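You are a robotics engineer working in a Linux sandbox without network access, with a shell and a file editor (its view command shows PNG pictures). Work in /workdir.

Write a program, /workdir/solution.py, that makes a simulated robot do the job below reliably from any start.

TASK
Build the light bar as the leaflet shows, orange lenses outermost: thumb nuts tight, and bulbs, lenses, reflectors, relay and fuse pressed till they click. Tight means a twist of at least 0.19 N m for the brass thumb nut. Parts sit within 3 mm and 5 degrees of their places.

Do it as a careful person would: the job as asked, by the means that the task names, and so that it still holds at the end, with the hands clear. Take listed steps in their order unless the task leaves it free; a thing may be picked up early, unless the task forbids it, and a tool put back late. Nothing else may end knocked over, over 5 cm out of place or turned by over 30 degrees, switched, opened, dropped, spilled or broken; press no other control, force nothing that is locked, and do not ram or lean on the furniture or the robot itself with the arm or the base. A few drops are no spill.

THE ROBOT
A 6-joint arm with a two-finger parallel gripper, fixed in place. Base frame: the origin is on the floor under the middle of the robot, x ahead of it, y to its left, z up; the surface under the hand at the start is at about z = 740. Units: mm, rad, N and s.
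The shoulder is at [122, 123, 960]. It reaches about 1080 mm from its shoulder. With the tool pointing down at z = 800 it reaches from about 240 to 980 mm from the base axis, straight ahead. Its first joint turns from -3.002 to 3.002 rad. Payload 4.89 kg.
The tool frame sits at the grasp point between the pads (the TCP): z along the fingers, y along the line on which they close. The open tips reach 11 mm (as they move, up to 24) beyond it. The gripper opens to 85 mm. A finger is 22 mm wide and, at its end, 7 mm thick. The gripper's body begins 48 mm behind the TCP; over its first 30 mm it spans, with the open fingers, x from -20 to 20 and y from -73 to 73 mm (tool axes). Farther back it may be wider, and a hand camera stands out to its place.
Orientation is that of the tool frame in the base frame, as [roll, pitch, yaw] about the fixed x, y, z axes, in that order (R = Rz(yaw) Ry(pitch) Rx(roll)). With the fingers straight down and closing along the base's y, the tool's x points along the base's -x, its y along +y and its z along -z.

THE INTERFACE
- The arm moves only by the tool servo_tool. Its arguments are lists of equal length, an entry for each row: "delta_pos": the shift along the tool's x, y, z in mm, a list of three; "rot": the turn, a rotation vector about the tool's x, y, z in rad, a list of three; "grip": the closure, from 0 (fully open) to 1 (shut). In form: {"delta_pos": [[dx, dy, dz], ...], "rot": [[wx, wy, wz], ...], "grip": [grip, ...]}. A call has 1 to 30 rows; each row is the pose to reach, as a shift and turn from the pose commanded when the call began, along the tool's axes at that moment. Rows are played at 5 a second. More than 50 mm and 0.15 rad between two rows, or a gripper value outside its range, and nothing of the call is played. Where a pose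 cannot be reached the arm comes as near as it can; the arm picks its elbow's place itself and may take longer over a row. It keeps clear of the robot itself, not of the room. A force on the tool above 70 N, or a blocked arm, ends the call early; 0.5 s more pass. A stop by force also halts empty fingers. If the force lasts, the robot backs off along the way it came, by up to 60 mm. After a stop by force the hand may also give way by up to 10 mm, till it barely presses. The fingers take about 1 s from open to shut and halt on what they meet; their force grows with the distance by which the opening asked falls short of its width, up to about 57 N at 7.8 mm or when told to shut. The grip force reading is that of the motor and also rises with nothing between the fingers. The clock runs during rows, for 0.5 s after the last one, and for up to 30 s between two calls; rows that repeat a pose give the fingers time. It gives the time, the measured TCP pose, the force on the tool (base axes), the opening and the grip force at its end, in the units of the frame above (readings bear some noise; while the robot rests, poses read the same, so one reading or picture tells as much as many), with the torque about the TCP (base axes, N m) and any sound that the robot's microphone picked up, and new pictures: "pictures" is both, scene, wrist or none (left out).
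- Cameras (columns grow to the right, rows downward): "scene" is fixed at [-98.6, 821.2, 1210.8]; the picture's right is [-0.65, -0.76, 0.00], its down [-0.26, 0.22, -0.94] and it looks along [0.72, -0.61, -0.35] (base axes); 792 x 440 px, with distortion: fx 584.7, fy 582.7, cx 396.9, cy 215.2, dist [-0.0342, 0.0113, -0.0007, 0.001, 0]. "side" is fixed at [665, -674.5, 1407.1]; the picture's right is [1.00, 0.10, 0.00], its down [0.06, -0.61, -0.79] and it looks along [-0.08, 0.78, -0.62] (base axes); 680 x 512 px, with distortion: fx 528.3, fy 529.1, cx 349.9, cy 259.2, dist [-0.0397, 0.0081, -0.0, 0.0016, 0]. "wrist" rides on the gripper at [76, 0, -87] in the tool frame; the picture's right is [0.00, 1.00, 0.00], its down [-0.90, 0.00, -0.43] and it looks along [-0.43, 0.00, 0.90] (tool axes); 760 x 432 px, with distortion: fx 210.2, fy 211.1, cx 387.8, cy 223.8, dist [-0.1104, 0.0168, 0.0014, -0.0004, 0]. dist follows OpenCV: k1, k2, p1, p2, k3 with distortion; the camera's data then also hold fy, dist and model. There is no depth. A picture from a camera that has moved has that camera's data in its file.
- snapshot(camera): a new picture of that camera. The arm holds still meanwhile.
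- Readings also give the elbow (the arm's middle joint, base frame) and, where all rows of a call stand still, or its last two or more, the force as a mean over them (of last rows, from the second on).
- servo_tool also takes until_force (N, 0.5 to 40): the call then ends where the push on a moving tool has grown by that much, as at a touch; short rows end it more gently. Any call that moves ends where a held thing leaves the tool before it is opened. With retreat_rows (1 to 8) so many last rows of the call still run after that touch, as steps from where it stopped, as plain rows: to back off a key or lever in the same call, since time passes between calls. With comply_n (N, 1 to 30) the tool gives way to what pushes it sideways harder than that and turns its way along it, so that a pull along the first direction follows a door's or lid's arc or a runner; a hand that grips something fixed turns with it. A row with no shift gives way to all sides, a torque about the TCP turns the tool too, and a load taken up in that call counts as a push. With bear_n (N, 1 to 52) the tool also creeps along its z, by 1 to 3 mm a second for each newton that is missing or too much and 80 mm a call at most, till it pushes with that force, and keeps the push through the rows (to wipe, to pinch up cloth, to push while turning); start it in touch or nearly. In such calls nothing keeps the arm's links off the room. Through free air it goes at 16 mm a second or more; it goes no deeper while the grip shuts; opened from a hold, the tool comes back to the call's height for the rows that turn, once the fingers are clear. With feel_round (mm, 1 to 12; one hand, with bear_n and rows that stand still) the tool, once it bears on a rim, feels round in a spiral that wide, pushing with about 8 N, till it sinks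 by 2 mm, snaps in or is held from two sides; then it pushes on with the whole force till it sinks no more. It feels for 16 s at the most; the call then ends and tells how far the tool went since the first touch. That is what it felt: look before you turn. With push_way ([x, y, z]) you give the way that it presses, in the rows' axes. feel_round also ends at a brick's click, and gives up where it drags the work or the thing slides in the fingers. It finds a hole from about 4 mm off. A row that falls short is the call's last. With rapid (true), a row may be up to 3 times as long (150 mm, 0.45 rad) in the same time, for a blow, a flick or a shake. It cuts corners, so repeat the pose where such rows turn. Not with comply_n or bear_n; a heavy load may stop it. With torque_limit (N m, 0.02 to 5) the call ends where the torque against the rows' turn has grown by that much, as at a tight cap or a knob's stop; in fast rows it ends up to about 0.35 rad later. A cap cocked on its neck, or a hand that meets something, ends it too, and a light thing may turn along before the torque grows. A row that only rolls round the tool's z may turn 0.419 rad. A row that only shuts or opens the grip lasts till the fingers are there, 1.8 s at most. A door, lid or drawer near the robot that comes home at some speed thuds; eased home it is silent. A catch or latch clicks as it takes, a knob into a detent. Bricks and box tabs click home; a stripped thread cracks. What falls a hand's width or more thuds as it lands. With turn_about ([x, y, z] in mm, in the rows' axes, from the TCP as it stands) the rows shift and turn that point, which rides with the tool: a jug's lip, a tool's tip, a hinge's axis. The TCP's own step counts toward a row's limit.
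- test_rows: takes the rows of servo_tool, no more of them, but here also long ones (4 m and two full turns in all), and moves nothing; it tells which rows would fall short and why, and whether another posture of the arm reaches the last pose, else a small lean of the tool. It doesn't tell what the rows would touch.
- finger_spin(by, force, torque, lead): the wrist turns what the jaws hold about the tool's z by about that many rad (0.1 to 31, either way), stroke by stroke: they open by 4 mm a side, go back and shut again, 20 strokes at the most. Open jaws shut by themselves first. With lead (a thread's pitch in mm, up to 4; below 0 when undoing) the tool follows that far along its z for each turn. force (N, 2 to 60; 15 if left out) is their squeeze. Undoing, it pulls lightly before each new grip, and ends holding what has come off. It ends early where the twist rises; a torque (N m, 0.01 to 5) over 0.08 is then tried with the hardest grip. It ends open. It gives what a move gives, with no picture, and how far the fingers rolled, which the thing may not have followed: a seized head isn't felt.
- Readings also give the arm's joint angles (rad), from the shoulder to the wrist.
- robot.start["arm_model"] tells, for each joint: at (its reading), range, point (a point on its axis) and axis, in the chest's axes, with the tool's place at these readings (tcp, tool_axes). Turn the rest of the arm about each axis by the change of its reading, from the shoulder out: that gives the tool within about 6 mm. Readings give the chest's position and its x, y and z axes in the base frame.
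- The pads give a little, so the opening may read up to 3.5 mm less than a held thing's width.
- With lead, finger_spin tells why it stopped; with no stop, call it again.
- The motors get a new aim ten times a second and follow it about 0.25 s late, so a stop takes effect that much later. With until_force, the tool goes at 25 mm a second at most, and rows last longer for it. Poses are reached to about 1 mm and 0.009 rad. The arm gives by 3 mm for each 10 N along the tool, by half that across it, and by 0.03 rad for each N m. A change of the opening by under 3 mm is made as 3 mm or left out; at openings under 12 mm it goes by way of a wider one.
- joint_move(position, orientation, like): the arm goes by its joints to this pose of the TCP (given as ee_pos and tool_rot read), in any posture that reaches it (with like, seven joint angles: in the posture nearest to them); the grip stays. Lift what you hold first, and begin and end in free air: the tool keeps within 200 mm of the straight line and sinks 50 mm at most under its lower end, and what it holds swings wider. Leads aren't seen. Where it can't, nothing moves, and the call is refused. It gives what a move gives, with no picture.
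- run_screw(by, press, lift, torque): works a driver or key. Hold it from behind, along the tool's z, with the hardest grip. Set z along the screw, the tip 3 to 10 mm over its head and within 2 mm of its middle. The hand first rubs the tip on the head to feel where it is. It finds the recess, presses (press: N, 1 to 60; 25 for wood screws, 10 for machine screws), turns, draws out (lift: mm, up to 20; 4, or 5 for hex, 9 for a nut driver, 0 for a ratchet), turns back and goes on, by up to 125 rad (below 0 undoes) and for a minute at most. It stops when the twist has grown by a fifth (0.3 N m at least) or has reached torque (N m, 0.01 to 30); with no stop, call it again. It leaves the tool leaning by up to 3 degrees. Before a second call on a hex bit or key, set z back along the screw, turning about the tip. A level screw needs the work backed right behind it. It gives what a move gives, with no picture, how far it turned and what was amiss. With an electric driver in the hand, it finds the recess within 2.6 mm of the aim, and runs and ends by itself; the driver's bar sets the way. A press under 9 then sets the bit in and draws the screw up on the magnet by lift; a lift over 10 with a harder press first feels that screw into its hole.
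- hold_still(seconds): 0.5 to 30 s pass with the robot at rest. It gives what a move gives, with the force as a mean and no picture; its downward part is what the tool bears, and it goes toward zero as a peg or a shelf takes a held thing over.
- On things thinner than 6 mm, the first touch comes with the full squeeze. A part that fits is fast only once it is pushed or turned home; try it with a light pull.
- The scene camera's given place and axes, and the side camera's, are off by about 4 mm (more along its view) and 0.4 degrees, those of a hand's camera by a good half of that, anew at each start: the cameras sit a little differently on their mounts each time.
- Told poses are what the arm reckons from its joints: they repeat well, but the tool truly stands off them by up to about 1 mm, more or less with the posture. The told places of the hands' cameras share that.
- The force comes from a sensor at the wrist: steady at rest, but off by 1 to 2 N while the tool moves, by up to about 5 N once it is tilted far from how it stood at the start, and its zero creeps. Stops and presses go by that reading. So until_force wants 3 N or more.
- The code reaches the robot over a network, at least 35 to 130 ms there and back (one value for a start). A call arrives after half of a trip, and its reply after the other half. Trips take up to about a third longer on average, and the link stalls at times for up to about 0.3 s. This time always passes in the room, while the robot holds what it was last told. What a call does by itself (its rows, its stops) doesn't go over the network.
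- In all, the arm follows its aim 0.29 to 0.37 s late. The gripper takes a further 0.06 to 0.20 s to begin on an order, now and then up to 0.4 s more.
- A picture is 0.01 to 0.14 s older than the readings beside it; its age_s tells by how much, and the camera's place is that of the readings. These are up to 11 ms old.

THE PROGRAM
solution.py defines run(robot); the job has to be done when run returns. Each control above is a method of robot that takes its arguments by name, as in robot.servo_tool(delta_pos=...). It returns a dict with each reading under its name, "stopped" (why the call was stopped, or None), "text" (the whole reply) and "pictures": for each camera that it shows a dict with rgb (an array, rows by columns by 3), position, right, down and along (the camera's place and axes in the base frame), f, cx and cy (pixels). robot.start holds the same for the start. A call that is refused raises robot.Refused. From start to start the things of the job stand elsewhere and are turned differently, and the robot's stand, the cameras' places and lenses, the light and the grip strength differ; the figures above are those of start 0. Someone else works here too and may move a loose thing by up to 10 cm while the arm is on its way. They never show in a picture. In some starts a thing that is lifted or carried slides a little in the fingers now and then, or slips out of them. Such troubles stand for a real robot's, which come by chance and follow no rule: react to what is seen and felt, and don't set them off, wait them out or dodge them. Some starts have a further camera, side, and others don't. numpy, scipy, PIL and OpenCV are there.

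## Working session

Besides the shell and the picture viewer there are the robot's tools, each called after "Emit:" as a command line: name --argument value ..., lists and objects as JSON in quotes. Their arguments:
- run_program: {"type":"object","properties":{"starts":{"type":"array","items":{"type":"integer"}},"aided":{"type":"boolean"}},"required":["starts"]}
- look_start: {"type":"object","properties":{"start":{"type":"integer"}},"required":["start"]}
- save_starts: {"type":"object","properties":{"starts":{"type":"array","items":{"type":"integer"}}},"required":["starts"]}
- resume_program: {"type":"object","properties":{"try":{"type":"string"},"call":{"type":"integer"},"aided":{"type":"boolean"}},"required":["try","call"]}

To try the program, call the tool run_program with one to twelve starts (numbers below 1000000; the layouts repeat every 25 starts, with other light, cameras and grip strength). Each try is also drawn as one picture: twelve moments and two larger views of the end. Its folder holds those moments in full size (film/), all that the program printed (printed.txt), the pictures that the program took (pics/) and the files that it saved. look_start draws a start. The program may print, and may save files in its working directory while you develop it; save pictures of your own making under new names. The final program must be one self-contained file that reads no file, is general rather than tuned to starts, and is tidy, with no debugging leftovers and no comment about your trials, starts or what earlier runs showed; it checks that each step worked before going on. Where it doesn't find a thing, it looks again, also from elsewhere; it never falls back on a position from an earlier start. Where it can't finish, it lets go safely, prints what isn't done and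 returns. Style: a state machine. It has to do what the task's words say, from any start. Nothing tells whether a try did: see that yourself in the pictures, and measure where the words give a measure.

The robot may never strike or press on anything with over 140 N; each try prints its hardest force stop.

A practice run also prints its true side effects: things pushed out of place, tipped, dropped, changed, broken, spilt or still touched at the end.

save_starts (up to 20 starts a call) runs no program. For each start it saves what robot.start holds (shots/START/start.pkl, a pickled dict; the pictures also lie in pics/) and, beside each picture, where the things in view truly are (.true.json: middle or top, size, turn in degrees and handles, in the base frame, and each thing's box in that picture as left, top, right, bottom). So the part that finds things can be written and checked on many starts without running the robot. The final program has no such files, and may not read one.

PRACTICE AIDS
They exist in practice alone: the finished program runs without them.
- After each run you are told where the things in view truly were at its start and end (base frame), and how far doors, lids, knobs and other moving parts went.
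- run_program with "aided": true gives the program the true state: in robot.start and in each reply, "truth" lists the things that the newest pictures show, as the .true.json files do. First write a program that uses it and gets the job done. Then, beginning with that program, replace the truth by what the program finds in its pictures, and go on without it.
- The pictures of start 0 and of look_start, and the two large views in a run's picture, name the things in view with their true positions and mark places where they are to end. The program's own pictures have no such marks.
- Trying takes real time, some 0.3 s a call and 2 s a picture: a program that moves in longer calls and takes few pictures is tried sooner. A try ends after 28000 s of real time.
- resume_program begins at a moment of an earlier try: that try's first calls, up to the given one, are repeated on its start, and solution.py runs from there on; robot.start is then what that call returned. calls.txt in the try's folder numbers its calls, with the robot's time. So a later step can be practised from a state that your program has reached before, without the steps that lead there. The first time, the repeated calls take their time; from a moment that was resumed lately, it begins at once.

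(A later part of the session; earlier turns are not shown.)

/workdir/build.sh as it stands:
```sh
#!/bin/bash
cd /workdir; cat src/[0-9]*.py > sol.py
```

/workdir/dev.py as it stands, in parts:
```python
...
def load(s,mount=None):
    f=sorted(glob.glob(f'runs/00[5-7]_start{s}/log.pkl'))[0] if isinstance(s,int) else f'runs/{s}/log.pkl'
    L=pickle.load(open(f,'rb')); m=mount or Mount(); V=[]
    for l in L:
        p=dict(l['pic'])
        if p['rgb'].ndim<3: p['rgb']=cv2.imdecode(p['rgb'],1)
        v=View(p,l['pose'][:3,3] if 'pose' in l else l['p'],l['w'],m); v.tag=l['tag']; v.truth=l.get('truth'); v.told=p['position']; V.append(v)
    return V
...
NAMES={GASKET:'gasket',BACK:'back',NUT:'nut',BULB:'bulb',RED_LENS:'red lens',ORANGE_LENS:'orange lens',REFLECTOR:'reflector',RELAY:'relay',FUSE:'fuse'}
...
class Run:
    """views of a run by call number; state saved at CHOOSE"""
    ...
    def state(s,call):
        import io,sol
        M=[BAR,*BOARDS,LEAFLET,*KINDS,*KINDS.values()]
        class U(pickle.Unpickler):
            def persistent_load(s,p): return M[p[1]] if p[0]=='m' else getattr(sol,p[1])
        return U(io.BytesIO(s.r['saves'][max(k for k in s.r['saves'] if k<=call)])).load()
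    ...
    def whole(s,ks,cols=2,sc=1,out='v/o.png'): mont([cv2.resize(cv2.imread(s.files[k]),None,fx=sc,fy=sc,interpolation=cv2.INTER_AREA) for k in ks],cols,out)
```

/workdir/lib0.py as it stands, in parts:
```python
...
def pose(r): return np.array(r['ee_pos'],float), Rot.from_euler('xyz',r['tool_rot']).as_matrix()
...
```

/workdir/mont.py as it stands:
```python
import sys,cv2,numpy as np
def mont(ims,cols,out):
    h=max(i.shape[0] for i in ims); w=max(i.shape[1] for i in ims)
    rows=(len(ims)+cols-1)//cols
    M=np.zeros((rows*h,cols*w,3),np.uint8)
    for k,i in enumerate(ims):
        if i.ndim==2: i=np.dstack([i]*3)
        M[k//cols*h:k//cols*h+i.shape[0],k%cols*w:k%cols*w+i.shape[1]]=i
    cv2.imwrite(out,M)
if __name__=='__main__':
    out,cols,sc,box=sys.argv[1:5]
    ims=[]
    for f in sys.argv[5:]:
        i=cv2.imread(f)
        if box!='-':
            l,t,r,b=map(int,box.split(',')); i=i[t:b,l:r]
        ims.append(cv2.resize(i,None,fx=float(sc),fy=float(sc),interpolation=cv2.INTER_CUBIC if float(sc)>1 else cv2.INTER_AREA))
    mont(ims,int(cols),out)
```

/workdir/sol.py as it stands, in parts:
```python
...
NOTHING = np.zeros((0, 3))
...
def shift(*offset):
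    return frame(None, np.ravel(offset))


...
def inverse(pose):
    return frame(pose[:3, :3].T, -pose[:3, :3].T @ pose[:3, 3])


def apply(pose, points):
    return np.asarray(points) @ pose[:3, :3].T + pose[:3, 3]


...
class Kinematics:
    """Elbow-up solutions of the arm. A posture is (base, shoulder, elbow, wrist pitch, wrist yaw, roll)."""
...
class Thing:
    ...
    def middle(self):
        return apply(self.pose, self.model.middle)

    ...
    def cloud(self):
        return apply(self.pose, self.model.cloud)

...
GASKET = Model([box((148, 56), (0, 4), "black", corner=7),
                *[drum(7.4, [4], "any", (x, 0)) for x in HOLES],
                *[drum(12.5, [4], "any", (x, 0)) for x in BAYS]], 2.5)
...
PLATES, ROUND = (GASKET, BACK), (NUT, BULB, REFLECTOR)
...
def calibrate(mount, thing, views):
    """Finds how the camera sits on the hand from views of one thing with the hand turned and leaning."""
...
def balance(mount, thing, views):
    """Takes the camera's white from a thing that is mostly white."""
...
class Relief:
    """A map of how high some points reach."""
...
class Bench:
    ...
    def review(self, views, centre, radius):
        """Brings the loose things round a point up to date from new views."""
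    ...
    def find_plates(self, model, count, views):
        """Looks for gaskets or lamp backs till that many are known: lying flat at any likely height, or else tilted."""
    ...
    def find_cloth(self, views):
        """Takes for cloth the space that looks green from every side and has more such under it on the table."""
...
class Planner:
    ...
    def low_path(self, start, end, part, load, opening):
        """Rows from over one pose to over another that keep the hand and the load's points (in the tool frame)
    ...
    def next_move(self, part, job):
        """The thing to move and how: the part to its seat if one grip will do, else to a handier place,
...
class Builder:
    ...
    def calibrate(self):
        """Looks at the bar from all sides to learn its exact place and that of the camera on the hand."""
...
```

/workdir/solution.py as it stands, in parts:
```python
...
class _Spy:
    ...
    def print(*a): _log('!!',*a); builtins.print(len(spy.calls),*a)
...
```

Emit:
run_program --starts '[124,125,126,128,129,130,132,133,134,139,140,148]'

```text
start 124: the program ran to its end; ended at 74 s after 31 calls; force stops 0; side effects: none; picture: runs/037_start124/film.png
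truly, at the start (base frame, mm): white light bar middle [684.0, 220.0, 760.0], turned -96.0 degrees; black gasket middle [775.0, 565.0, 759.0], turned -90.0 degrees; grey lamp back middle [690.0, 565.0, 756.0], turned -90.0 degrees; black gasket middle [775.0, -135.0, 759.0], turned -90.0 degrees; grey lamp back middle [690.0, -135.0, 757.0], turned -90.0 degrees; brass thumb nut middle [488.0, 467.0, 758.0], turned 117.0 degrees; led bulb middle [557.0, 609.0, 756.0], turned -169.0 degrees; brass thumb nut middle [543.0, 577.0, 758.0], turned -90.0 degrees; led bulb middle [494.0, 638.0, 756.0], turned -33.0 degrees; orange lens middle [609.0, 638.0, 763.0], turned -90.0 degrees; red lens middle [609.0, 565.0, 763.0], turned -90.0 degrees; round reflector middle [609.0, 492.0, 754.0], turned -90.0 degrees; blue relay middle [487.0, 571.0, 763.0], turned -164.0 degrees; brass thumb nut middle [525.0, -92.0, 758.0], turned -139.0 degrees; led bulb middle [536.0, -154.0, 756.0], turned 50.0 degrees; brass thumb nut middle [490.0, -191.0, 758.0], turned -106.0 degrees
truly, at the end (base frame, mm): white light bar middle [684.0, 220.0, 760.0], turned -96.0 degrees; black gasket middle [775.0, 565.0, 759.0], turned -90.0 degrees; grey lamp back middle [690.0, 565.0, 756.0], turned -90.0 degrees; black gasket middle [775.0, -135.0, 759.0], turned -90.0 degrees; grey lamp back middle [690.0, -135.0, 757.0], turned -90.0 degrees; brass thumb nut middle [488.0, 467.0, 758.0], turned 117.0 degrees; led bulb middle [557.0, 609.0, 756.0], turned -169.0 degrees; brass thumb nut middle [543.0, 577.0, 758.0], turned -90.0 degrees; led bulb middle [494.0, 638.0, 756.0], turned -33.0 degrees; orange lens middle [609.0, 638.0, 763.0], turned -90.0 degrees; red lens middle [609.0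, 565.0, 763.0], turned -90.0 degrees; round reflector middle [609.0, 492.0, 754.0], turned -90.0 degrees; blue relay middle [487.0, 571.0, 763.0], turned -164.0 degrees; brass thumb nut middle [525.0, -92.0, 758.0], turned -139.0 degrees; led bulb middle [536.0, -154.0, 756.0], turned 50.0 degrees; brass thumb nut middle [490.0, -191.0, 758.0], turned -106.0 degrees
Traceback (most recent call last):
  File "solution.py", line 2298, in run
    try: b.run(state)
         ~~~~~^^^^^^^
  File "solution.py", line 1734, in run
    state = getattr(self, state.name.lower())()
  File "solution.py", line 2283, in g
    if st is State.SURVEY: _log('   ',[(_name(t.model)[:6],round(float(t.likeness),1)) for t in b.bench.loose],'cloth',len(b.bench.cloth))
                                                                                                                       ~~~^^^^^^^^^^^^^^^
TypeError: object of type 'Relief' has no len()

done 0/20 calls 31 real 211

start 125: the program ran to its end; ended at 69 s after 31 calls; force stops 0; side effects: none; picture: runs/037_start125/film.png
truly, at the start (base frame, mm): white light bar middle [701.0, 177.0, 760.0], turned -92.0 degrees; black gasket middle [825.0, 515.0, 759.0], turned -90.0 degrees; grey lamp back middle [740.0, 515.0, 756.0], turned -90.0 degrees; black gasket middle [836.0, -186.0, 759.0], turned -93.0 degrees; grey lamp back middle [751.0, -182.0, 757.0], turned -93.0 degrees; brass thumb nut middle [593.0, 589.0, 758.0], turned -90.0 degrees; led bulb middle [805.0, 631.0, 747.0], turned 85.0 degrees; brass thumb nut middle [604.0, 490.0, 758.0], turned 83.0 degrees; led bulb middle [541.0, 417.0, 756.0], turned 25.0 degrees; orange lens middle [659.0, 588.0, 763.0], turned -90.0 degrees;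 red lens middle [659.0, 515.0, 763.0], turned -90.0 degrees; round reflector middle [659.0, 442.0, 754.0], turned -90.0 degrees; blue relay middle [547.0, 458.0, 763.0], turned -176.0 degrees; brass thumb nut middle [539.0, -231.0, 758.0], turned -104.0 degrees; led bulb middle [564.0, -84.0, 756.0], turned -177.0 degrees; brass thumb nut middle [599.0, -120.0, 758.0], turned -94.0 degrees
truly, at the end (base frame, mm): white light bar middle [701.0, 177.0, 760.0], turned -92.0 degrees; black gasket middle [825.0, 515.0, 759.0], turned -90.0 degrees; grey lamp back middle [740.0, 515.0, 756.0], turned -90.0 degrees; black gasket middle [836.0, -186.0, 759.0], turned -93.0 degrees; grey lamp back middle [751.0, -182.0, 757.0], turned -93.0 degrees; brass thumb nut middle [593.0, 589.0, 758.0], turned -90.0 degrees; led bulb middle [805.0, 631.0, 747.0], turned 85.0 degrees; brass thumb nut middle [604.0, 490.0, 758.0], turned 83.0 degrees; led bulb middle [541.0, 417.0, 756.0], turned 25.0 degrees; orange lens middle [659.0, 588.0, 763.0], turned -90.0 degrees; red lens middle [659.0, 515.0, 763.0], turned -90.0 degrees; round reflector middle [659.0, 442.0, 754.0], turned -90.0 degrees; blue relay middle [547.0, 458.0, 763.0], turned -176.0 degrees; brass thumb nut middle [539.0, -231.0, 758.0], turned -104.0 degrees; led bulb middle [564.0, -84.0, 756.0], turned -177.0 degrees; brass thumb nut middle [599.0, -120.0, 758.0], turned -94.0 degrees
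Traceback (most recent call last):
  File "solution.py", line 2298, in run
    try: b.run(state)
         ~~~~~^^^^^^^
  File "solution.py", line 1734, in run
    state = getattr(self, state.name.lower())()
  File "solution.py", line 2283, in g
    if st is State.SURVEY: _log('   ',[(_name(t.model)[:6],round(float(t.likeness),1)) for t in b.bench.loose],'cloth',len(b.bench.cloth))
                                                                                                                       ~~~^^^^^^^^^^^^^^^
TypeError: object of type 'Relief' has no len()

done 0/20 calls 31 real 136

start 126: the program ran to its end; ended at 73 s after 31 calls; force stops 0; side effects: none; picture: runs/037_start126/film.png
truly, at the start (base frame, mm): white light bar middle [830.0, 211.0, 760.0], turned -90.0 degrees; black gasket middle [927.0, 580.0, 759.0], turned -86.0 degrees; grey lamp back middle [842.0, 574.0, 756.0], turned -86.0 degrees; black gasket middle [925.0, -135.0, 759.0], turned -90.0 degrees; grey lamp back middle [837.0, -185.0, 757.0], turned -94.0 degrees; brass thumb nut middle [705.0, 609.0, 758.0], turned -2.0 degrees; led bulb middle [643.0, 509.0, 756.0], turned 57.0 degrees; brass thumb nut middle [701.0, 549.0, 758.0], turned 121.0 degrees; led bulb middle [658.0, 564.0, 756.0], turned -11.0 degrees; orange lens middle [762.0, 659.0, 763.0], turned -135.0 degrees; red lens middle [762.0, 569.0, 763.0], turned -86.0 degrees; round reflector middle [766.0, 496.0, 754.0], turned -86.0 degrees; blue relay middle [650.0, 458.0, 763.0], turned -96.0 degrees; brass thumb nut middle [588.0, -42.0, 749.0], turned -94.0 degrees; led bulb middle [670.0, -100.0, 756.0], turned 148.0 degrees; brass thumb nut middle [614.0, -250.0, 752.0],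 turned -2.0 degrees
truly, at the end (base frame, mm): white light bar middle [830.0, 211.0, 760.0], turned -90.0 degrees; black gasket middle [927.0, 580.0, 759.0], turned -86.0 degrees; grey lamp back middle [842.0, 574.0, 756.0], turned -86.0 degrees; black gasket middle [925.0, -135.0, 759.0], turned -90.0 degrees; grey lamp back middle [837.0, -185.0, 757.0], turned -94.0 degrees; brass thumb nut middle [705.0, 609.0, 758.0], turned -2.0 degrees; led bulb middle [643.0, 509.0, 756.0], turned 57.0 degrees; brass thumb nut middle [701.0, 549.0, 758.0], turned 121.0 degrees; led bulb middle [658.0, 564.0, 756.0], turned -11.0 degrees; orange lens middle [762.0, 659.0, 763.0], turned -135.0 degrees; red lens middle [762.0, 569.0, 763.0], turned -86.0 degrees; round reflector middle [766.0, 496.0, 754.0], turned -86.0 degrees; blue relay middle [650.0, 458.0, 763.0], turned -96.0 degrees; brass thumb nut middle [588.0, -42.0, 749.0], turned -94.0 degrees; led bulb middle [670.0, -100.0, 756.0], turned 148.0 degrees; brass thumb nut middle [614.0, -250.0, 752.0], turned -2.0 degrees
Traceback (most recent call last):
  File "solution.py", line 2298, in run
    try: b.run(state)
         ~~~~~^^^^^^^
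  File "solution.py", line 1734, in run
    state = getattr(self, state.name.lower())()
  File "solution.py", line 2283, in g
    if st is State.SURVEY: _log('   ',[(_name(t.model)[:6],round(float(t.likeness),1)) for t in b.bench.loose],'cloth',len(b.bench.cloth))
                                                                                                                       ~~~^^^^^^^^^^^^^^^
TypeError: object of type 'Relief' has no len()

done 0/20 calls 31 real 209

start 128: the program ran to its end; ended at 70 s after 31 calls; force stops 0; side effects: none; picture: runs/037_start128/film.png
truly, at the start (base frame, mm): white light bar middle [778.0, 206.0, 760.0], turned -82.0 degrees; black gasket middle [825.0, 565.0, 759.0], turned -90.0 degrees; grey lamp back middle [740.0, 565.0, 756.0], turned -90.0 degrees; black gasket middle [825.0, -135.0, 759.0], turned -90.0 degrees; grey lamp back middle [740.0, -135.0, 757.0], turned -90.0 degrees; brass thumb nut middle [559.0, 651.0, 758.0], turned 38.0 degrees; led bulb middle [517.0, 549.0, 750.0], turned -150.0 degrees; brass thumb nut middle [593.0, 577.0, 758.0], turned -90.0 degrees; led bulb middle [499.0, 529.0, 747.0], turned -41.0 degrees; orange lens middle [659.0, 638.0, 763.0], turned -90.0 degrees; red lens middle [659.0, 565.0, 763.0], turned -90.0 degrees; round reflector middle [659.0, 492.0, 754.0], turned -90.0 degrees; blue relay middle [580.0, 451.0, 759.0], turned -79.0 degrees; brass thumb nut middle [756.0, -255.0, 752.0], turned -176.0 degrees; led bulb middle [625.0, -86.0, 756.0], turned -129.0 degrees; brass thumb nut middle [593.0, -168.0, 758.0], turned 123.0 degrees
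truly, at the end (base frame, mm): white light bar middle [778.0, 206.0, 760.0], turned -82.0 degrees; black gasket middle [825.0, 565.0, 759.0], turned -90.0 degrees; grey lamp back middle [740.0, 565.0, 756.0], turned -90.0 degrees; black gasket middle [825.0, -135.0, 759.0], turned -90.0 degrees; grey lamp back middle [740.0, -135.0, 757.0], turned -90.0 degrees; brass thumb nut middle [559.0, 651.0, 758.0], turned 38.0 degrees; led bulb middle [517.0, 549.0, 750.0], turned -150.0 degrees; brass thumb nut middle [593.0, 577.0, 758.0], turned -90.0 degrees; led bulb middle [499.0, 529.0, 747.0], turned -41.0 degrees; orange lens middle [659.0, 638.0, 763.0], turned -90.0 degrees; red lens middle [659.0, 565.0, 763.0], turned -90.0 degrees; round reflector middle [659.0, 492.0, 754.0], turned -90.0 degrees; blue relay middle [580.0, 451.0, 759.0], turned -79.0 degrees; brass thumb nut middle [756.0, -255.0, 752.0], turned -176.0 degrees; led bulb middle [625.0, -86.0, 756.0], turned -129.0 degrees; brass thumb nut middle [593.0, -168.0, 758.0], turned 123.0 degrees
Traceback (most recent call last):
  File "solution.py", line 2298, in run
    try: b.run(state)
         ~~~~~^^^^^^^
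  File "solution.py", line 1734, in run
    state = getattr(self, state.name.lower())()
  File "solution.py", line 2283, in g
    if st is State.SURVEY: _log('   ',[(_name(t.model)[:6],round(float(t.likeness),1)) for t in b.bench.loose],'cloth',len(b.bench.cloth))
                                                                                                                       ~~~^^^^^^^^^^^^^^^
TypeError: object of type 'Relief' has no len()

done 0/20 calls 31 real 222

start 129: the program ran to its end; ended at 74 s after 31 calls; force stops 0; side effects: none; picture: runs/037_start129/film.png
truly, at the start (base frame, mm): white light bar middle [815.0, 211.0, 760.0], turned -87.0 degrees; black gasket middle [929.0, 585.0, 759.0], turned -86.0 degrees; grey lamp back middle [848.0, 544.0, 756.0], turned 87.0 degrees; black gasket middle [925.0, -135.0, 759.0], turned -90.0 degrees; grey lamp back middle [840.0, -135.0, 757.0], turned -90.0 degrees; brass thumb nut middle [663.0, 646.0, 758.0], turned -139.0 degrees; led bulb middle [614.0, 617.0, 747.0], turned 52.0 degrees; brass thumb nut middle [697.0, 580.0, 758.0], turned -86.0 degrees; led bulb middle [611.0, 537.0, 747.0], turned -177.0 degrees; orange lens middle [747.0, 641.0, 763.0], turned 37.0 degrees; red lens middle [764.0, 573.0, 763.0], turned -86.0 degrees; round reflector middle [769.0, 500.0, 754.0], turned -86.0 degrees; blue relay middle [660.0, 471.0, 763.0], turned -93.0 degrees; brass thumb nut middle [878.0, -244.0, 750.0], turned 17.0 degrees; led bulb middle [748.0, -210.0, 756.0], turned -107.0 degrees; brass thumb nut middle [696.0, -173.0, 758.0], turned 71.0 degrees
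truly, at the end (base frame, mm): white light bar middle [815.0, 211.0, 760.0], turned -87.0 degrees; black gasket middle [929.0, 585.0, 759.0], turned -86.0 degrees; grey lamp back middle [848.0, 544.0, 756.0], turned 87.0 degrees; black gasket middle [925.0, -135.0, 759.0], turned -90.0 degrees; grey lamp back middle [840.0, -135.0, 757.0], turned -90.0 degrees; brass thumb nut middle [663.0, 646.0, 758.0], turned -139.0 degrees; led bulb middle [614.0, 617.0, 747.0], turned 52.0 degrees; brass thumb nut middle [697.0, 580.0, 758.0], turned -86.0 degrees; led bulb middle [611.0, 537.0, 747.0], turned -177.0 degrees; orange lens middle [747.0, 641.0, 763.0], turned 37.0 degrees; red lens middle [764.0, 573.0, 763.0], turned -86.0 degrees; round reflector middle [769.0, 500.0, 754.0], turned -86.0 degrees; blue relay middle [660.0, 471.0, 763.0], turned -93.0 degrees; brass thumb nut middle [878.0, -244.0, 750.0], turned 17.0 degrees; led bulb middle [748.0, -210.0, 756.0], turned -107.0 degrees; brass thumb nut middle [696.0, -173.0, 758.0], turned 71.0 degrees
Traceback (most recent call last):
  File "solution.py", line 2298, in run
    try: b.run(state)
         ~~~~~^^^^^^^
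  File "solution.py", line 1734, in run
    state = getattr(self, state.name.lower())()
  File "solution.py", line 2283, in g
    if st is State.SURVEY: _log('   ',[(_name(t.model)[:6],round(float(t.likeness),1)) for t in b.bench.loose],'cloth',len(b.bench.cloth))
                                                                                                                       ~~~^^^^^^^^^^^^^^^
TypeError: object of type 'Relief' has no len()

done 0/20 calls 31 real 243

start 130: the program ran to its end; ended at 76 s after 31 calls; force stops 0; side effects: none; picture: runs/037_start130/film.png
truly, at the start (base frame, mm): white light bar middle [613.0, 488.0, 760.0], turned -45.0 degrees; black gasket middle [398.0, 777.0, 759.0], turned -43.0 degrees; grey lamp back middle [340.0, 715.0, 757.0], turned -43.0 degrees; black gasket middle [901.0, 267.0, 759.0], turned -49.0 degrees; grey lamp back middle [836.0, 211.0, 756.0], turned -49.0 degrees; brass thumb nut middle [103.0, 655.0, 749.0], turned 136.0 degrees; led bulb middle [180.0, 606.0, 763.0], turned -43.0 degrees; brass thumb nut middle [231.0, 616.0, 758.0], turned -43.0 degrees; led bulb middle [186.0, 652.0, 756.0], turned -75.0 degrees; orange lens middle [206.0, 710.0, 763.0], turned 89.0 degrees; red lens middle [285.0, 656.0, 763.0], turned -43.0 degrees; round reflector middle [338.0, 606.0, 754.0], turned -43.0 degrees; blue relay middle [304.0, 867.0, 754.0], turned 111.0 degrees; brass thumb nut middle [714.0, 236.0, 758.0], turned -71.0 degrees; led bulb middle [721.0, 183.0, 756.0], turned 33.0 degrees; brass thumb nut middle [750.0, 8.0, 758.0], turned -16.0 degrees
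truly, at the end (base frame, mm): white light bar middle [613.0, 488.0, 760.0], turned -45.0 degrees; black gasket middle [398.0, 777.0, 759.0], turned -43.0 degrees; grey lamp back middle [340.0, 715.0, 757.0], turned -43.0 degrees; black gasket middle [901.0, 267.0, 759.0], turned -49.0 degrees; grey lamp back middle [836.0, 211.0, 756.0], turned -49.0 degrees; brass thumb nut middle [103.0, 655.0, 749.0], turned 136.0 degrees; led bulb middle [180.0, 606.0, 763.0], turned -43.0 degrees; brass thumb nut middle [231.0, 616.0, 758.0], turned -43.0 degrees; led bulb middle [186.0, 652.0, 756.0], turned -75.0 degrees; orange lens middle [206.0, 710.0, 763.0], turned 89.0 degrees; red lens middle [285.0, 656.0, 763.0], turned -43.0 degrees; round reflector middle [338.0, 606.0, 754.0], turned -43.0 degrees; blue relay middle [304.0, 867.0, 754.0], turned 111.0 degrees; brass thumb nut middle [714.0, 236.0, 758.0], turned -71.0 degrees; led bulb middle [721.0, 183.0, 756.0], turned 33.0 degrees; brass thumb nut middle [750.0, 8.0, 758.0], turned -16.0 degrees
Traceback (most recent call last):
  File "solution.py", line 2298, in run
    try: b.run(state)
         ~~~~~^^^^^^^
  File "solution.py", line 1734, in run
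    state = getattr(self, state.name.lower())()
  File "solution.py", line 2283, in g
    if st is State.SURVEY: _log('   ',[(_name(t.model)[:6],round(float(t.likeness),1)) for t in b.bench.loose],'cloth',len(b.bench.cloth))
                                                                                                                       ~~~^^^^^^^^^^^^^^^
TypeError: object of type 'Relief' has no len()

done 0/20 calls 31 real 283

start 132: the program ran to its end; ended at 72 s after 31 calls; force stops 0; side effects: none; picture: runs/037_start132/film.png
truly, at the start (base frame, mm): white light bar middle [736.0, 172.0, 760.0], turned -89.0 degrees; black gasket middle [825.0, 515.0, 759.0], turned -90.0 degrees; grey lamp back middle [740.0, 515.0, 756.0], turned -90.0 degrees; black gasket middle [825.0, -185.0, 759.0], turned -90.0 degrees; grey lamp back middle [740.0, -185.0, 757.0], turned -90.0 degrees; brass thumb nut middle [594.0, 571.0, 758.0], turned -145.0 degrees; led bulb middle [545.0, 608.0, 756.0], turned -12.0 degrees; brass thumb nut middle [593.0, 527.0, 758.0], turned -90.0 degrees; led bulb middle [502.0, 526.0, 747.0], turned 170.0 degrees; orange lens middle [659.0, 588.0, 763.0], turned -90.0 degrees; red lens middle [659.0, 515.0, 763.0], turned -90.0 degrees; round reflector middle [659.0, 442.0, 754.0], turned -90.0 degrees; blue relay middle [585.0, 447.0, 768.0], turned -90.0 degrees; brass thumb nut middle [772.0, -307.0, 752.0], turned -7.0 degrees; led bulb middle [488.0, -161.0, 747.0], turned 9.0 degrees; brass thumb nut middle [593.0, -173.0, 758.0], turned -90.0 degrees
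truly, at the end (base frame, mm): white light bar middle [736.0, 172.0, 760.0], turned -89.0 degrees; black gasket middle [825.0, 515.0, 759.0], turned -90.0 degrees; grey lamp back middle [740.0, 515.0, 756.0], turned -90.0 degrees; black gasket middle [825.0, -185.0, 759.0], turned -90.0 degrees; grey lamp back middle [740.0, -185.0, 757.0], turned -90.0 degrees; brass thumb nut middle [594.0, 571.0, 758.0], turned -145.0 degrees; led bulb middle [545.0, 608.0, 756.0], turned -12.0 degrees; brass thumb nut middle [593.0, 527.0, 758.0], turned -90.0 degrees; led bulb middle [502.0, 526.0, 747.0], turned 170.0 degrees; orange lens middle [659.0, 588.0, 763.0], turned -90.0 degrees; red lens middle [659.0, 515.0, 763.0], turned -90.0 degrees; round reflector middle [659.0, 442.0, 754.0], turned -90.0 degrees; blue relay middle [585.0, 447.0, 768.0], turned -90.0 degrees; brass thumb nut middle [772.0, -307.0, 752.0], turned -7.0 degrees; led bulb middle [488.0, -161.0, 747.0], turned 9.0 degrees; brass thumb nut middle [593.0, -173.0, 758.0], turned -90.0 degrees
Traceback (most recent call last):
  File "solution.py", line 2298, in run
    try: b.run(state)
         ~~~~~^^^^^^^
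  File "solution.py", line 1734, in run
    state = getattr(self, state.name.lower())()
  File "solution.py", line 2283, in g
    if st is State.SURVEY: _log('   ',[(_name(t.model)[:6],round(float(t.likeness),1)) for t in b.bench.loose],'cloth',len(b.bench.cloth))
                                                                                                                       ~~~^^^^^^^^^^^^^^^
TypeError: object of type 'Relief' has no len()

done 0/20 calls 31 real 258

start 133: the program ran to its end; ended at 71 s after 31 calls; force stops 0; side effects: none; picture: runs/037_start133/film.png
truly, at the start (base frame, mm): white light bar middle [564.0, 457.0, 760.0], turned -46.0 degrees; black gasket middle [396.0, 771.0, 759.0], turned -45.0 degrees; grey lamp back middle [336.0, 711.0, 757.0], turned -45.0 degrees; black gasket middle [891.0, 276.0, 759.0], turned -45.0 degrees; grey lamp back middle [831.0, 216.0, 757.0], turned -45.0 degrees; brass thumb nut middle [267.0, 447.0, 749.0], turned -34.0 degrees; led bulb middle [189.0, 581.0, 756.0], turned -97.0 degrees; brass thumb nut middle [223.0, 615.0, 758.0], turned -45.0 degrees; led bulb middle [233.0, 552.0, 756.0], turned -61.0 degrees; orange lens middle [166.0, 664.0, 763.0], turned -38.0 degrees; red lens middle [279.0, 653.0, 763.0], turned -45.0 degrees; round reflector middle [320.0, 602.0, 754.0], turned -63.0 degrees; blue relay middle [209.0, 726.0, 763.0], turned 151.0 degrees; brass thumb nut middle [670.0, 173.0, 758.0], turned -86.0 degrees; led bulb middle [655.0, 39.0, 747.0], turned -120.0 degrees; brass thumb nut middle [718.0, 120.0, 758.0], turned -45.0 degrees
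truly, at the end (base frame, mm): white light bar middle [564.0, 457.0, 760.0], turned -46.0 degrees; black gasket middle [396.0, 771.0, 759.0], turned -45.0 degrees; grey lamp back middle [336.0, 711.0, 757.0], turned -45.0 degrees; black gasket middle [891.0, 276.0, 759.0], turned -45.0 degrees; grey lamp back middle [831.0, 216.0, 757.0], turned -45.0 degrees; brass thumb nut middle [267.0, 447.0, 749.0], turned -34.0 degrees; led bulb middle [189.0, 581.0, 756.0], turned -97.0 degrees; brass thumb nut middle [223.0, 615.0, 758.0], turned -45.0 degrees; led bulb middle [233.0, 552.0, 756.0], turned -61.0 degrees; orange lens middle [166.0, 664.0, 763.0], turned -38.0 degrees; red lens middle [279.0, 653.0, 763.0], turned -45.0 degrees; round reflector middle [320.0, 602.0, 754.0], turned -63.0 degrees; blue relay middle [209.0, 726.0, 763.0], turned 151.0 degrees; brass thumb nut middle [670.0, 173.0, 758.0], turned -86.0 degrees; led bulb middle [655.0, 39.0, 747.0], turned -120.0 degrees; brass thumb nut middle [718.0, 120.0, 758.0], turned -45.0 degrees
Traceback (most recent call last):
  File "solution.py", line 2298, in run
    try: b.run(state)
         ~~~~~^^^^^^^
  File "solution.py", line 1734, in run
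    state = getattr(self, state.name.lower())()
  File "solution.py", line 2283, in g
    if st is State.SURVEY: _log('   ',[(_name(t.model)[:6],round(float(t.likeness),1)) for t in b.bench.loose],'cloth',len(b.bench.cloth))
                                                                                                                       ~~~^^^^^^^^^^^^^^^
TypeError: object of type 'Relief' has no len()

done 0/20 calls 31 real 237

start 134: the program ran to its end; ended at 73 s after 31 calls; force stops 0; side effects: none; picture: runs/037_start134/film.png
truly, at the start (base frame, mm): white light bar middle [792.0, 211.0, 760.0], turned -96.0 degrees; black gasket middle [925.0, 565.0, 759.0], turned -90.0 degrees; grey lamp back middle [840.0, 565.0, 757.0], turned -90.0 degrees; black gasket middle [925.0, -135.0, 759.0], turned -90.0 degrees; grey lamp back middle [840.0, -135.0, 756.0], turned -90.0 degrees; brass thumb nut middle [643.0, 652.0, 758.0], turned 4.0 degrees; led bulb middle [617.0, 539.0, 747.0], turned 157.0 degrees; brass thumb nut middle [704.0, 582.0, 758.0], turned -37.0 degrees; led bulb middle [648.0, 583.0, 756.0], turned 91.0 degrees; orange lens middle [714.0, 676.0, 761.0], turned 61.0 degrees; red lens middle [776.0, 569.0, 763.0], turned 1.0 degrees; round reflector middle [759.0, 492.0, 754.0], turned -90.0 degrees; blue relay middle [649.0, 442.0, 758.0], turned -115.0 degrees; brass thumb nut middle [693.0, -61.0, 758.0], turned -90.0 degrees; led bulb middle [669.0, -189.0, 756.0], turned -25.0 degrees; brass thumb nut middle [738.0, -187.0, 758.0], turned 155.0 degrees
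truly, at the end (base frame, mm): white light bar middle [792.0, 211.0, 760.0], turned -96.0 degrees; black gasket middle [925.0, 565.0, 759.0], turned -90.0 degrees; grey lamp back middle [840.0, 565.0, 757.0], turned -90.0 degrees; black gasket middle [925.0, -135.0, 759.0], turned -90.0 degrees; grey lamp back middle [840.0, -135.0, 756.0], turned -90.0 degrees; brass thumb nut middle [643.0, 652.0, 758.0], turned 4.0 degrees; led bulb middle [617.0, 539.0, 747.0], turned 157.0 degrees; brass thumb nut middle [704.0, 582.0, 758.0], turned -37.0 degrees; led bulb middle [648.0, 583.0, 756.0], turned 91.0 degrees; orange lens middle [714.0, 676.0, 761.0], turned 61.0 degrees; red lens middle [776.0, 569.0, 763.0], turned 1.0 degrees; round reflector middle [759.0, 492.0, 754.0], turned -90.0 degrees; blue relay middle [649.0, 442.0, 758.0], turned -115.0 degrees; brass thumb nut middle [693.0, -61.0, 758.0], turned -90.0 degrees; led bulb middle [669.0, -189.0, 756.0], turned -25.0 degrees; brass thumb nut middle [738.0, -187.0, 758.0], turned 155.0 degrees
Traceback (most recent call last):
  File "solution.py", line 2298, in run
    try: b.run(state)
         ~~~~~^^^^^^^
  File "solution.py", line 1734, in run
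    state = getattr(self, state.name.lower())()
  File "solution.py", line 2283, in g
    if st is State.SURVEY: _log('   ',[(_name(t.model)[:6],round(float(t.likeness),1)) for t in b.bench.loose],'cloth',len(b.bench.cloth))
                                                                                                                       ~~~^^^^^^^^^^^^^^^
TypeError: object of type 'Relief' has no len()

done 0/20 calls 31 real 223

start 139: the program ran to its end; ended at 72 s after 31 calls; force stops 0; side effects: none; picture: runs/037_start139/film.png
truly, at the start (base frame, mm): white light bar middle [788.0, 223.0, 760.0], turned -87.0 degrees; black gasket middle [875.0, 565.0, 759.0], turned -90.0 degrees; grey lamp back middle [790.0, 565.0, 757.0], turned -90.0 degrees; black gasket middle [875.0, -135.0, 759.0], turned -90.0 degrees; grey lamp back middle [790.0, -135.0, 757.0], turned -90.0 degrees; brass thumb nut middle [599.0, 688.0, 752.0], turned 179.0 degrees; led bulb middle [618.0, 618.0, 756.0], turned -170.0 degrees; brass thumb nut middle [645.0, 559.0, 758.0], turned 43.0 degrees; led bulb middle [788.0, 680.0, 747.0], turned 97.0 degrees; orange lens middle [709.0, 638.0, 763.0], turned -90.0 degrees; red lens middle [709.0, 565.0, 763.0], turned -90.0 degrees; round reflector middle [709.0, 492.0, 754.0], turned -90.0 degrees; blue relay middle [641.0, 434.0, 754.0], turned -116.0 degrees; brass thumb nut middle [650.0, -82.0, 758.0], turned -162.0 degrees; led bulb middle [569.0, -130.0, 747.0], turned -161.0 degrees; brass thumb nut middle [591.0, 1.0, 749.0], turned 90.0 degrees
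truly, at the end (base frame, mm): white light bar middle [788.0, 223.0, 760.0], turned -87.0 degrees; black gasket middle [875.0, 565.0, 759.0], turned -90.0 degrees; grey lamp back middle [790.0, 565.0, 757.0], turned -90.0 degrees; black gasket middle [875.0, -135.0, 759.0], turned -90.0 degrees; grey lamp back middle [790.0, -135.0, 757.0], turned -90.0 degrees; brass thumb nut middle [599.0, 688.0, 752.0], turned 179.0 degrees; led bulb middle [618.0, 618.0, 756.0], turned -170.0 degrees; brass thumb nut middle [645.0, 559.0, 758.0], turned 43.0 degrees; led bulb middle [788.0, 680.0, 747.0], turned 97.0 degrees; orange lens middle [709.0, 638.0, 763.0], turned -90.0 degrees; red lens middle [709.0, 565.0, 763.0], turned -90.0 degrees; round reflector middle [709.0, 492.0, 754.0], turned -90.0 degrees; blue relay middle [641.0, 434.0, 754.0], turned -116.0 degrees; brass thumb nut middle [650.0, -82.0, 758.0], turned -162.0 degrees; led bulb middle [569.0, -130.0, 747.0], turned -161.0 degrees; brass thumb nut middle [591.0, 1.0, 749.0], turned 90.0 degrees
Traceback (most recent call last):
  File "solution.py", line 2298, in run
    try: b.run(state)
         ~~~~~^^^^^^^
  File "solution.py", line 1734, in run
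    state = getattr(self, state.name.lower())()
  File "solution.py", line 2283, in g
    if st is State.SURVEY: _log('   ',[(_name(t.model)[:6],round(float(t.likeness),1)) for t in b.bench.loose],'cloth',len(b.bench.cloth))
                                                                                                                       ~~~^^^^^^^^^^^^^^^
TypeError: object of type 'Relief' has no len()

done 0/20 calls 31 real 208

start 140: the program ran to its end; ended at 66 s after 31 calls; force stops 0; side effects: none; picture: runs/037_start140/film.png
truly, at the start (base frame, mm): white light bar middle [659.0, 265.0, 760.0], turned -91.0 degrees; black gasket middle [784.0, 622.0, 759.0], turned -89.0 degrees; grey lamp back middle [699.0, 620.0, 756.0], turned -89.0 degrees; black gasket middle [781.0, -93.0, 759.0], turned -93.0 degrees; grey lamp back middle [696.0, -88.0, 757.0], turned -93.0 degrees; brass thumb nut middle [550.0, 690.0, 758.0], turned -89.0 degrees; led bulb middle [540.0, 483.0, 747.0], turned 44.0 degrees; brass thumb nut middle [551.0, 628.0, 758.0], turned -89.0 degrees; led bulb middle [514.0, 699.0, 756.0], turned -85.0 degrees; orange lens middle [616.0, 691.0, 763.0], turned -89.0 degrees; red lens middle [618.0, 618.0, 763.0], turned -89.0 degrees; round reflector middle [620.0, 545.0, 754.0], turned -89.0 degrees; blue relay middle [497.0, 568.0, 763.0], turned 151.0 degrees; brass thumb nut middle [463.0, -178.0, 752.0], turned 13.0 degrees; led bulb middle [718.0, -205.0, 747.0], turned -36.0 degrees; brass thumb nut middle [609.0, -20.0, 758.0], turned -28.0 degrees
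truly, at the end (base frame, mm): white light bar middle [659.0, 265.0, 760.0], turned -91.0 degrees; black gasket middle [784.0, 622.0, 759.0], turned -89.0 degrees; grey lamp back middle [699.0, 620.0, 756.0], turned -89.0 degrees; black gasket middle [781.0, -93.0, 759.0], turned -93.0 degrees; grey lamp back middle [696.0, -88.0, 757.0], turned -93.0 degrees; brass thumb nut middle [550.0, 690.0, 758.0], turned -89.0 degrees; led bulb middle [540.0, 483.0, 747.0], turned 44.0 degrees; brass thumb nut middle [551.0, 628.0, 758.0], turned -89.0 degrees; led bulb middle [514.0, 699.0, 756.0], turned -85.0 degrees; orange lens middle [616.0, 691.0, 763.0], turned -89.0 degrees; red lens middle [618.0, 618.0, 763.0], turned -89.0 degrees; round reflector middle [620.0, 545.0, 754.0], turned -89.0 degrees; blue relay middle [497.0, 568.0, 763.0], turned 151.0 degrees; brass thumb nut middle [463.0, -178.0, 752.0], turned 13.0 degrees; led bulb middle [718.0, -205.0, 747.0], turned -36.0 degrees; brass thumb nut middle [609.0, -20.0, 758.0], turned -28.0 degrees
Traceback (most recent call last):
  File "solution.py", line 2298, in run
    try: b.run(state)
         ~~~~~^^^^^^^
  File "solution.py", line 1734, in run
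    state = getattr(self, state.name.lower())()
  File "solution.py", line 2283, in g
    if st is State.SURVEY: _log('   ',[(_name(t.model)[:6],round(float(t.likeness),1)) for t in b.bench.loose],'cloth',len(b.bench.cloth))
                                                                                                                       ~~~^^^^^^^^^^^^^^^
TypeError: object of type 'Relief' has no len()

done 0/20 calls 31 real 261

start 148: the program ran to its end; ended at 70 s after 31 calls; force stops 0; side effects: none; picture: runs/037_start148/film.png
truly, at the start (base frame, mm): white light bar middle [704.0, 305.0, 760.0], turned -92.0 degrees; black gasket middle [825.0, 665.0, 759.0], turned -90.0 degrees; grey lamp back middle [740.0, 665.0, 756.0], turned -90.0 degrees; black gasket middle [825.0, -35.0, 759.0], turned -90.0 degrees; grey lamp back middle [740.0, -35.0, 757.0], turned -90.0 degrees; brass thumb nut middle [593.0, 739.0, 758.0], turned -90.0 degrees; led bulb middle [551.0, 708.0, 763.0], turned -90.0 degrees; brass thumb nut middle [593.0, 677.0, 758.0], turned -90.0 degrees; led bulb middle [509.0, 794.0, 747.0], turned -52.0 degrees; orange lens middle [659.0, 738.0, 763.0], turned -90.0 degrees; red lens middle [659.0, 665.0, 763.0], turned -90.0 degrees; round reflector middle [659.0, 592.0, 754.0], turned -90.0 degrees; blue relay middle [553.0, 587.0, 763.0], turned 109.0 degrees; brass thumb nut middle [554.0, 44.0, 758.0], turned -7.0 degrees; led bulb middle [590.0, 51.0, 756.0], turned 166.0 degrees; brass thumb nut middle [806.0, -144.0, 750.0], turned 81.0 degrees
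truly, at the end (base frame, mm): white light bar middle [704.0, 305.0, 760.0], turned -92.0 degrees; black gasket middle [825.0, 665.0, 759.0], turned -90.0 degrees; grey lamp back middle [740.0, 665.0, 756.0], turned -90.0 degrees; black gasket middle [825.0, -35.0, 759.0], turned -90.0 degrees; grey lamp back middle [740.0, -35.0, 757.0], turned -90.0 degrees; brass thumb nut middle [593.0, 739.0, 758.0], turned -90.0 degrees; led bulb middle [551.0, 708.0, 763.0], turned -90.0 degrees; brass thumb nut middle [593.0, 677.0, 758.0], turned -90.0 degrees; led bulb middle [509.0, 794.0, 747.0], turned -52.0 degrees; orange lens middle [659.0, 738.0, 763.0], turned -90.0 degrees; red lens middle [637.0, 686.0, 763.0], turned -90.0 degrees; round reflector middle [659.0, 592.0, 754.0], turned -90.0 degrees; blue relay middle [553.0, 587.0, 763.0], turned 109.0 degrees; brass thumb nut middle [554.0, 44.0, 758.0], turned -7.0 degrees; led bulb middle [590.0, 51.0, 756.0], turned 166.0 degrees; brass thumb nut middle [806.0, -144.0, 750.0], turned 81.0 degrees
Traceback (most recent call last):
  File "solution.py", line 2298, in run
    try: b.run(state)
         ~~~~~^^^^^^^
  File "solution.py", line 1734, in run
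    state = getattr(self, state.name.lower())()
  File "solution.py", line 2283, in g
    if st is State.SURVEY: _log('   ',[(_name(t.model)[:6],round(float(t.likeness),1)) for t in b.bench.loose],'cloth',len(b.bench.cloth))
                                                                                                                       ~~~^^^^^^^^^^^^^^^
TypeError: object of type 'Relief' has no len()

done 0/20 calls 31 real 160
```

```bash
cd /workdir && grep -ln "len(b.bench.cloth)" *.py; sed -i 's/len(b.bench.cloth)/len(b.bench.cloth.points)/' $(grep -l "len(b.bench.cloth)" *.py | grep -v solution.py); ./build.sh; cp sol.py solution.py; cat > t25.py <<'E'
from dev import *
import re,collections
for name in sys.argv[1:]:
    R=Run(name); s=int(name.split('start')[1])%25; old=[r for r in sorted(glob.glob('runs/03[156]_start*')+glob.glob('runs/024_start*')) if int(r.split('start')[1])%25==s][-1]
    O=Run(old.split('/')[1]); b,jobs=O.state(min(O.r['saves']))[:2]; b.loose=[]; b.cloth=Relief(NOTHING,15)
    V=[R[k] for k in range(5,12)]; calibrate(R.mount,b.bar,[R[k] for k in range(1,5)]); calibrate(R.mount,b.bar,V); balance(R.mount,b.bar,V)
    views=[R[k] for k in range(12,32)]
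    b.review(views,b.bar.middle,np.inf)
    for m in PLATES: b.find_plates(m,2,views)
    b.find_cloth([R[k] for k in range(1,5)]+views)
    P=Planner(Kinematics(pickle.load(open(f'shots/{s}/start.pkl','rb'))),b)
    g=min([t for t in b.loose if t.model is GASKET],key=lambda t:t.middle[1]); q,mv=P.next_move(g,jobs[1])
    rows=P.low_path(mv.pose@mv.grip,shift(30*Z)@mv.target@mv.grip,q,apply(inverse(mv.grip),q.model.cloud[::3]),mv.width)
    print(name,len(b.loose),dict(collections.Counter(NAMES[t.model][:4] for t in b.loose)),round(min(t.likeness for t in b.loose),2),rows and [int(r[2,3]) for r in rows],flush=True)
E
ls runs | grep -E '^037_' | timeout 560 xargs -P 2 -n 1 env OMP_NUM_THREADS=1 python t25.py
```

```text
harness.py
solution.py
037_start125 20 {'red ': 2, 'refl': 2, 'oran': 2, 'rela': 1, 'bulb': 4, 'nut': 4, 'fuse': 1, 'gask': 2, 'back': 2} 0.72 [788, 795, 795, 795, 795, 795, 794, 794, 808, 811, 811, 811, 811, 810, 810]
037_start126 20 {'red ': 2, 'refl': 2, 'oran': 2, 'rela': 1, 'bulb': 4, 'nut': 4, 'fuse': 1, 'gask': 2, 'back': 2} 0.74 [787, 788, 788, 788, 788, 808, 808, 810, 810, 810, 810, 809, 809, 809]
037_start128 20 {'red ': 2, 'refl': 2, 'oran': 2, 'rela': 1, 'bulb': 4, 'nut': 4, 'fuse': 1, 'gask': 2, 'back': 2} 0.81 [787, 787, 787, 810, 810, 810, 809, 808, 809, 809, 810, 810, 810]
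037_start129 20 {'red ': 2, 'refl': 2, 'oran': 2, 'rela': 1, 'bulb': 4, 'nut': 4, 'fuse': 1, 'gask': 2, 'back': 2} 0.88 [788, 788, 792, 792, 794, 809, 809, 811, 811, 811, 810, 810, 810, 810]
037_start130 20 {'red ': 2, 'refl': 2, 'oran': 2, 'rela': 1, 'nut': 4, 'bulb': 4, 'fuse': 1, 'gask': 2, 'back': 2} 0.52 [788, 788, 791, 811, 811, 811, 811, 810, 810, 810, 810, 811, 811, 811]
037_start132 20 {'red ': 2, 'refl': 2, 'oran': 2, 'rela': 1, 'bulb': 4, 'nut': 4, 'fuse': 1, 'gask': 2, 'back': 2} 0.61 [787, 789, 789, 789, 810, 810, 810, 810, 808, 810, 810, 810, 810, 810]
037_start134 20 {'refl': 2, 'red ': 2, 'oran': 2, 'rela': 1, 'bulb': 4, 'nut': 4, 'fuse': 1, 'gask': 2, 'back': 2} 0.75 [787, 789, 793, 793, 793, 793, 794, 794, 794, 796, 803, 803, 803, 803, 803, 803, 803, 804, 805, 806, 811, 811, 811, 811]
037_start133 19 {'red ': 2, 'refl': 2, 'oran': 1, 'rela': 1, 'nut': 4, 'bulb': 4, 'fuse': 1, 'gask': 2, 'back': 2} 0.9 [787, 791, 793, 794, 795, 795, 809, 809, 812, 812, 812, 812, 811, 811, 811]
037_start139 20 {'red ': 2, 'refl': 2, 'oran': 2, 'rela': 1, 'nut': 4, 'bulb': 4, 'fuse': 1, 'gask': 2, 'back': 2} 0.79 [786, 786, 790, 790, 810, 810, 810, 810, 809, 809, 809, 810, 810, 810]
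037_start148 20 {'red ': 2, 'refl': 2, 'oran': 2, 'rela': 1, 'bulb': 4, 'nut': 4, 'fuse': 1, 'gask': 2, 'back': 2} 0.64 [786, 792, 794, 794, 795, 796, 797, 797, 817, 818, 818, 818, 817, 815, 814, 814, 813, 812, 812, 810, 810, 810, 810, 810]
037_start140 20 {'red ': 2, 'refl': 2, 'oran': 2, 'rela': 1, 'bulb': 4, 'nut': 4, 'fuse': 1, 'gask': 2, 'back': 2} 0.82 [787, 790, 795, 795, 795, 795, 794, 794, 808, 811, 811, 811, 811, 810, 810]Traceback (most recent call last):
  File "/workdir/t25.py", line 8, in <module>
    b.review(views,b.bar.middle,np.inf)
    ~~~~~~~~^^^^^^^^^^^^^^^^^^^^^^^^^^^
  File "/workdir/sol.py", line 1213, in review
    self.settle(thing)
    ~~~~~~~~~~~^^^^^^^
  File "/workdir/sol.py", line 1182, in settle
    alone = cKDTree(self.obstacles(thing)).query(cloud)[0].min() > 2
                    ~~~~~~~~~~~~~~^^^^^^^
  File "/workdir/sol.py", line 1142, in obstacles
    clouds = [self.cloth.points, self.leaflet.cloud if self.leaflet else NOTHING, *self.felt]
                                                                                   ^^^^^^^^^
AttributeError: 'Bench' object has no attribute 'felt'
```

```bash
cd /workdir && grep -h "cloth" runs/035_start108/log.txt runs/031_start58/log.txt | cut -c1-420; python sm.py 035_start108 | grep -E "orange|SURVEY"; OMP_NUM_THREADS=1 python -c "
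from dev import *
R=Run('037_start133'); R.whole([12,13,26,27,30,31],sc=0.8)"; cmp sol.py solution.py
```

```text
    [('red le', 1.2), ('reflec', 1.2), ('red le', 1.2), ('reflec', 1.3), ('orange', 1.4), ('orange', 1.1), ('relay', 1.1), ('thumb ', 1.3), ('bulb', 1.0), ('bulb', 1.3), ('thumb ', 1.2), ('thumb ', 1.3), ('bulb', 1.2), ('bulb', 1.6), ('thumb ', 1.4), ('fuse', 1.2), ('gasket', 1.5), ('gasket', 1.5), ('lamp b', 1.3), ('lamp b', 1.3)] cloth 3143
SURVEY @11 r46 
L orange lens @485 r2130 [166,664,764] z1.0 L1.26 F1.7 (1,0) +16 h1.4/1.1/1° h1.2 snap 
R orange lens @505 r2205 [749,-12,760] z1.0 L1.17 F1.7 (-5,7) +16 h1.1 h1.1/1.1/2° snap 
grep: runs/031_start58/log.txt: No such file or directory
```

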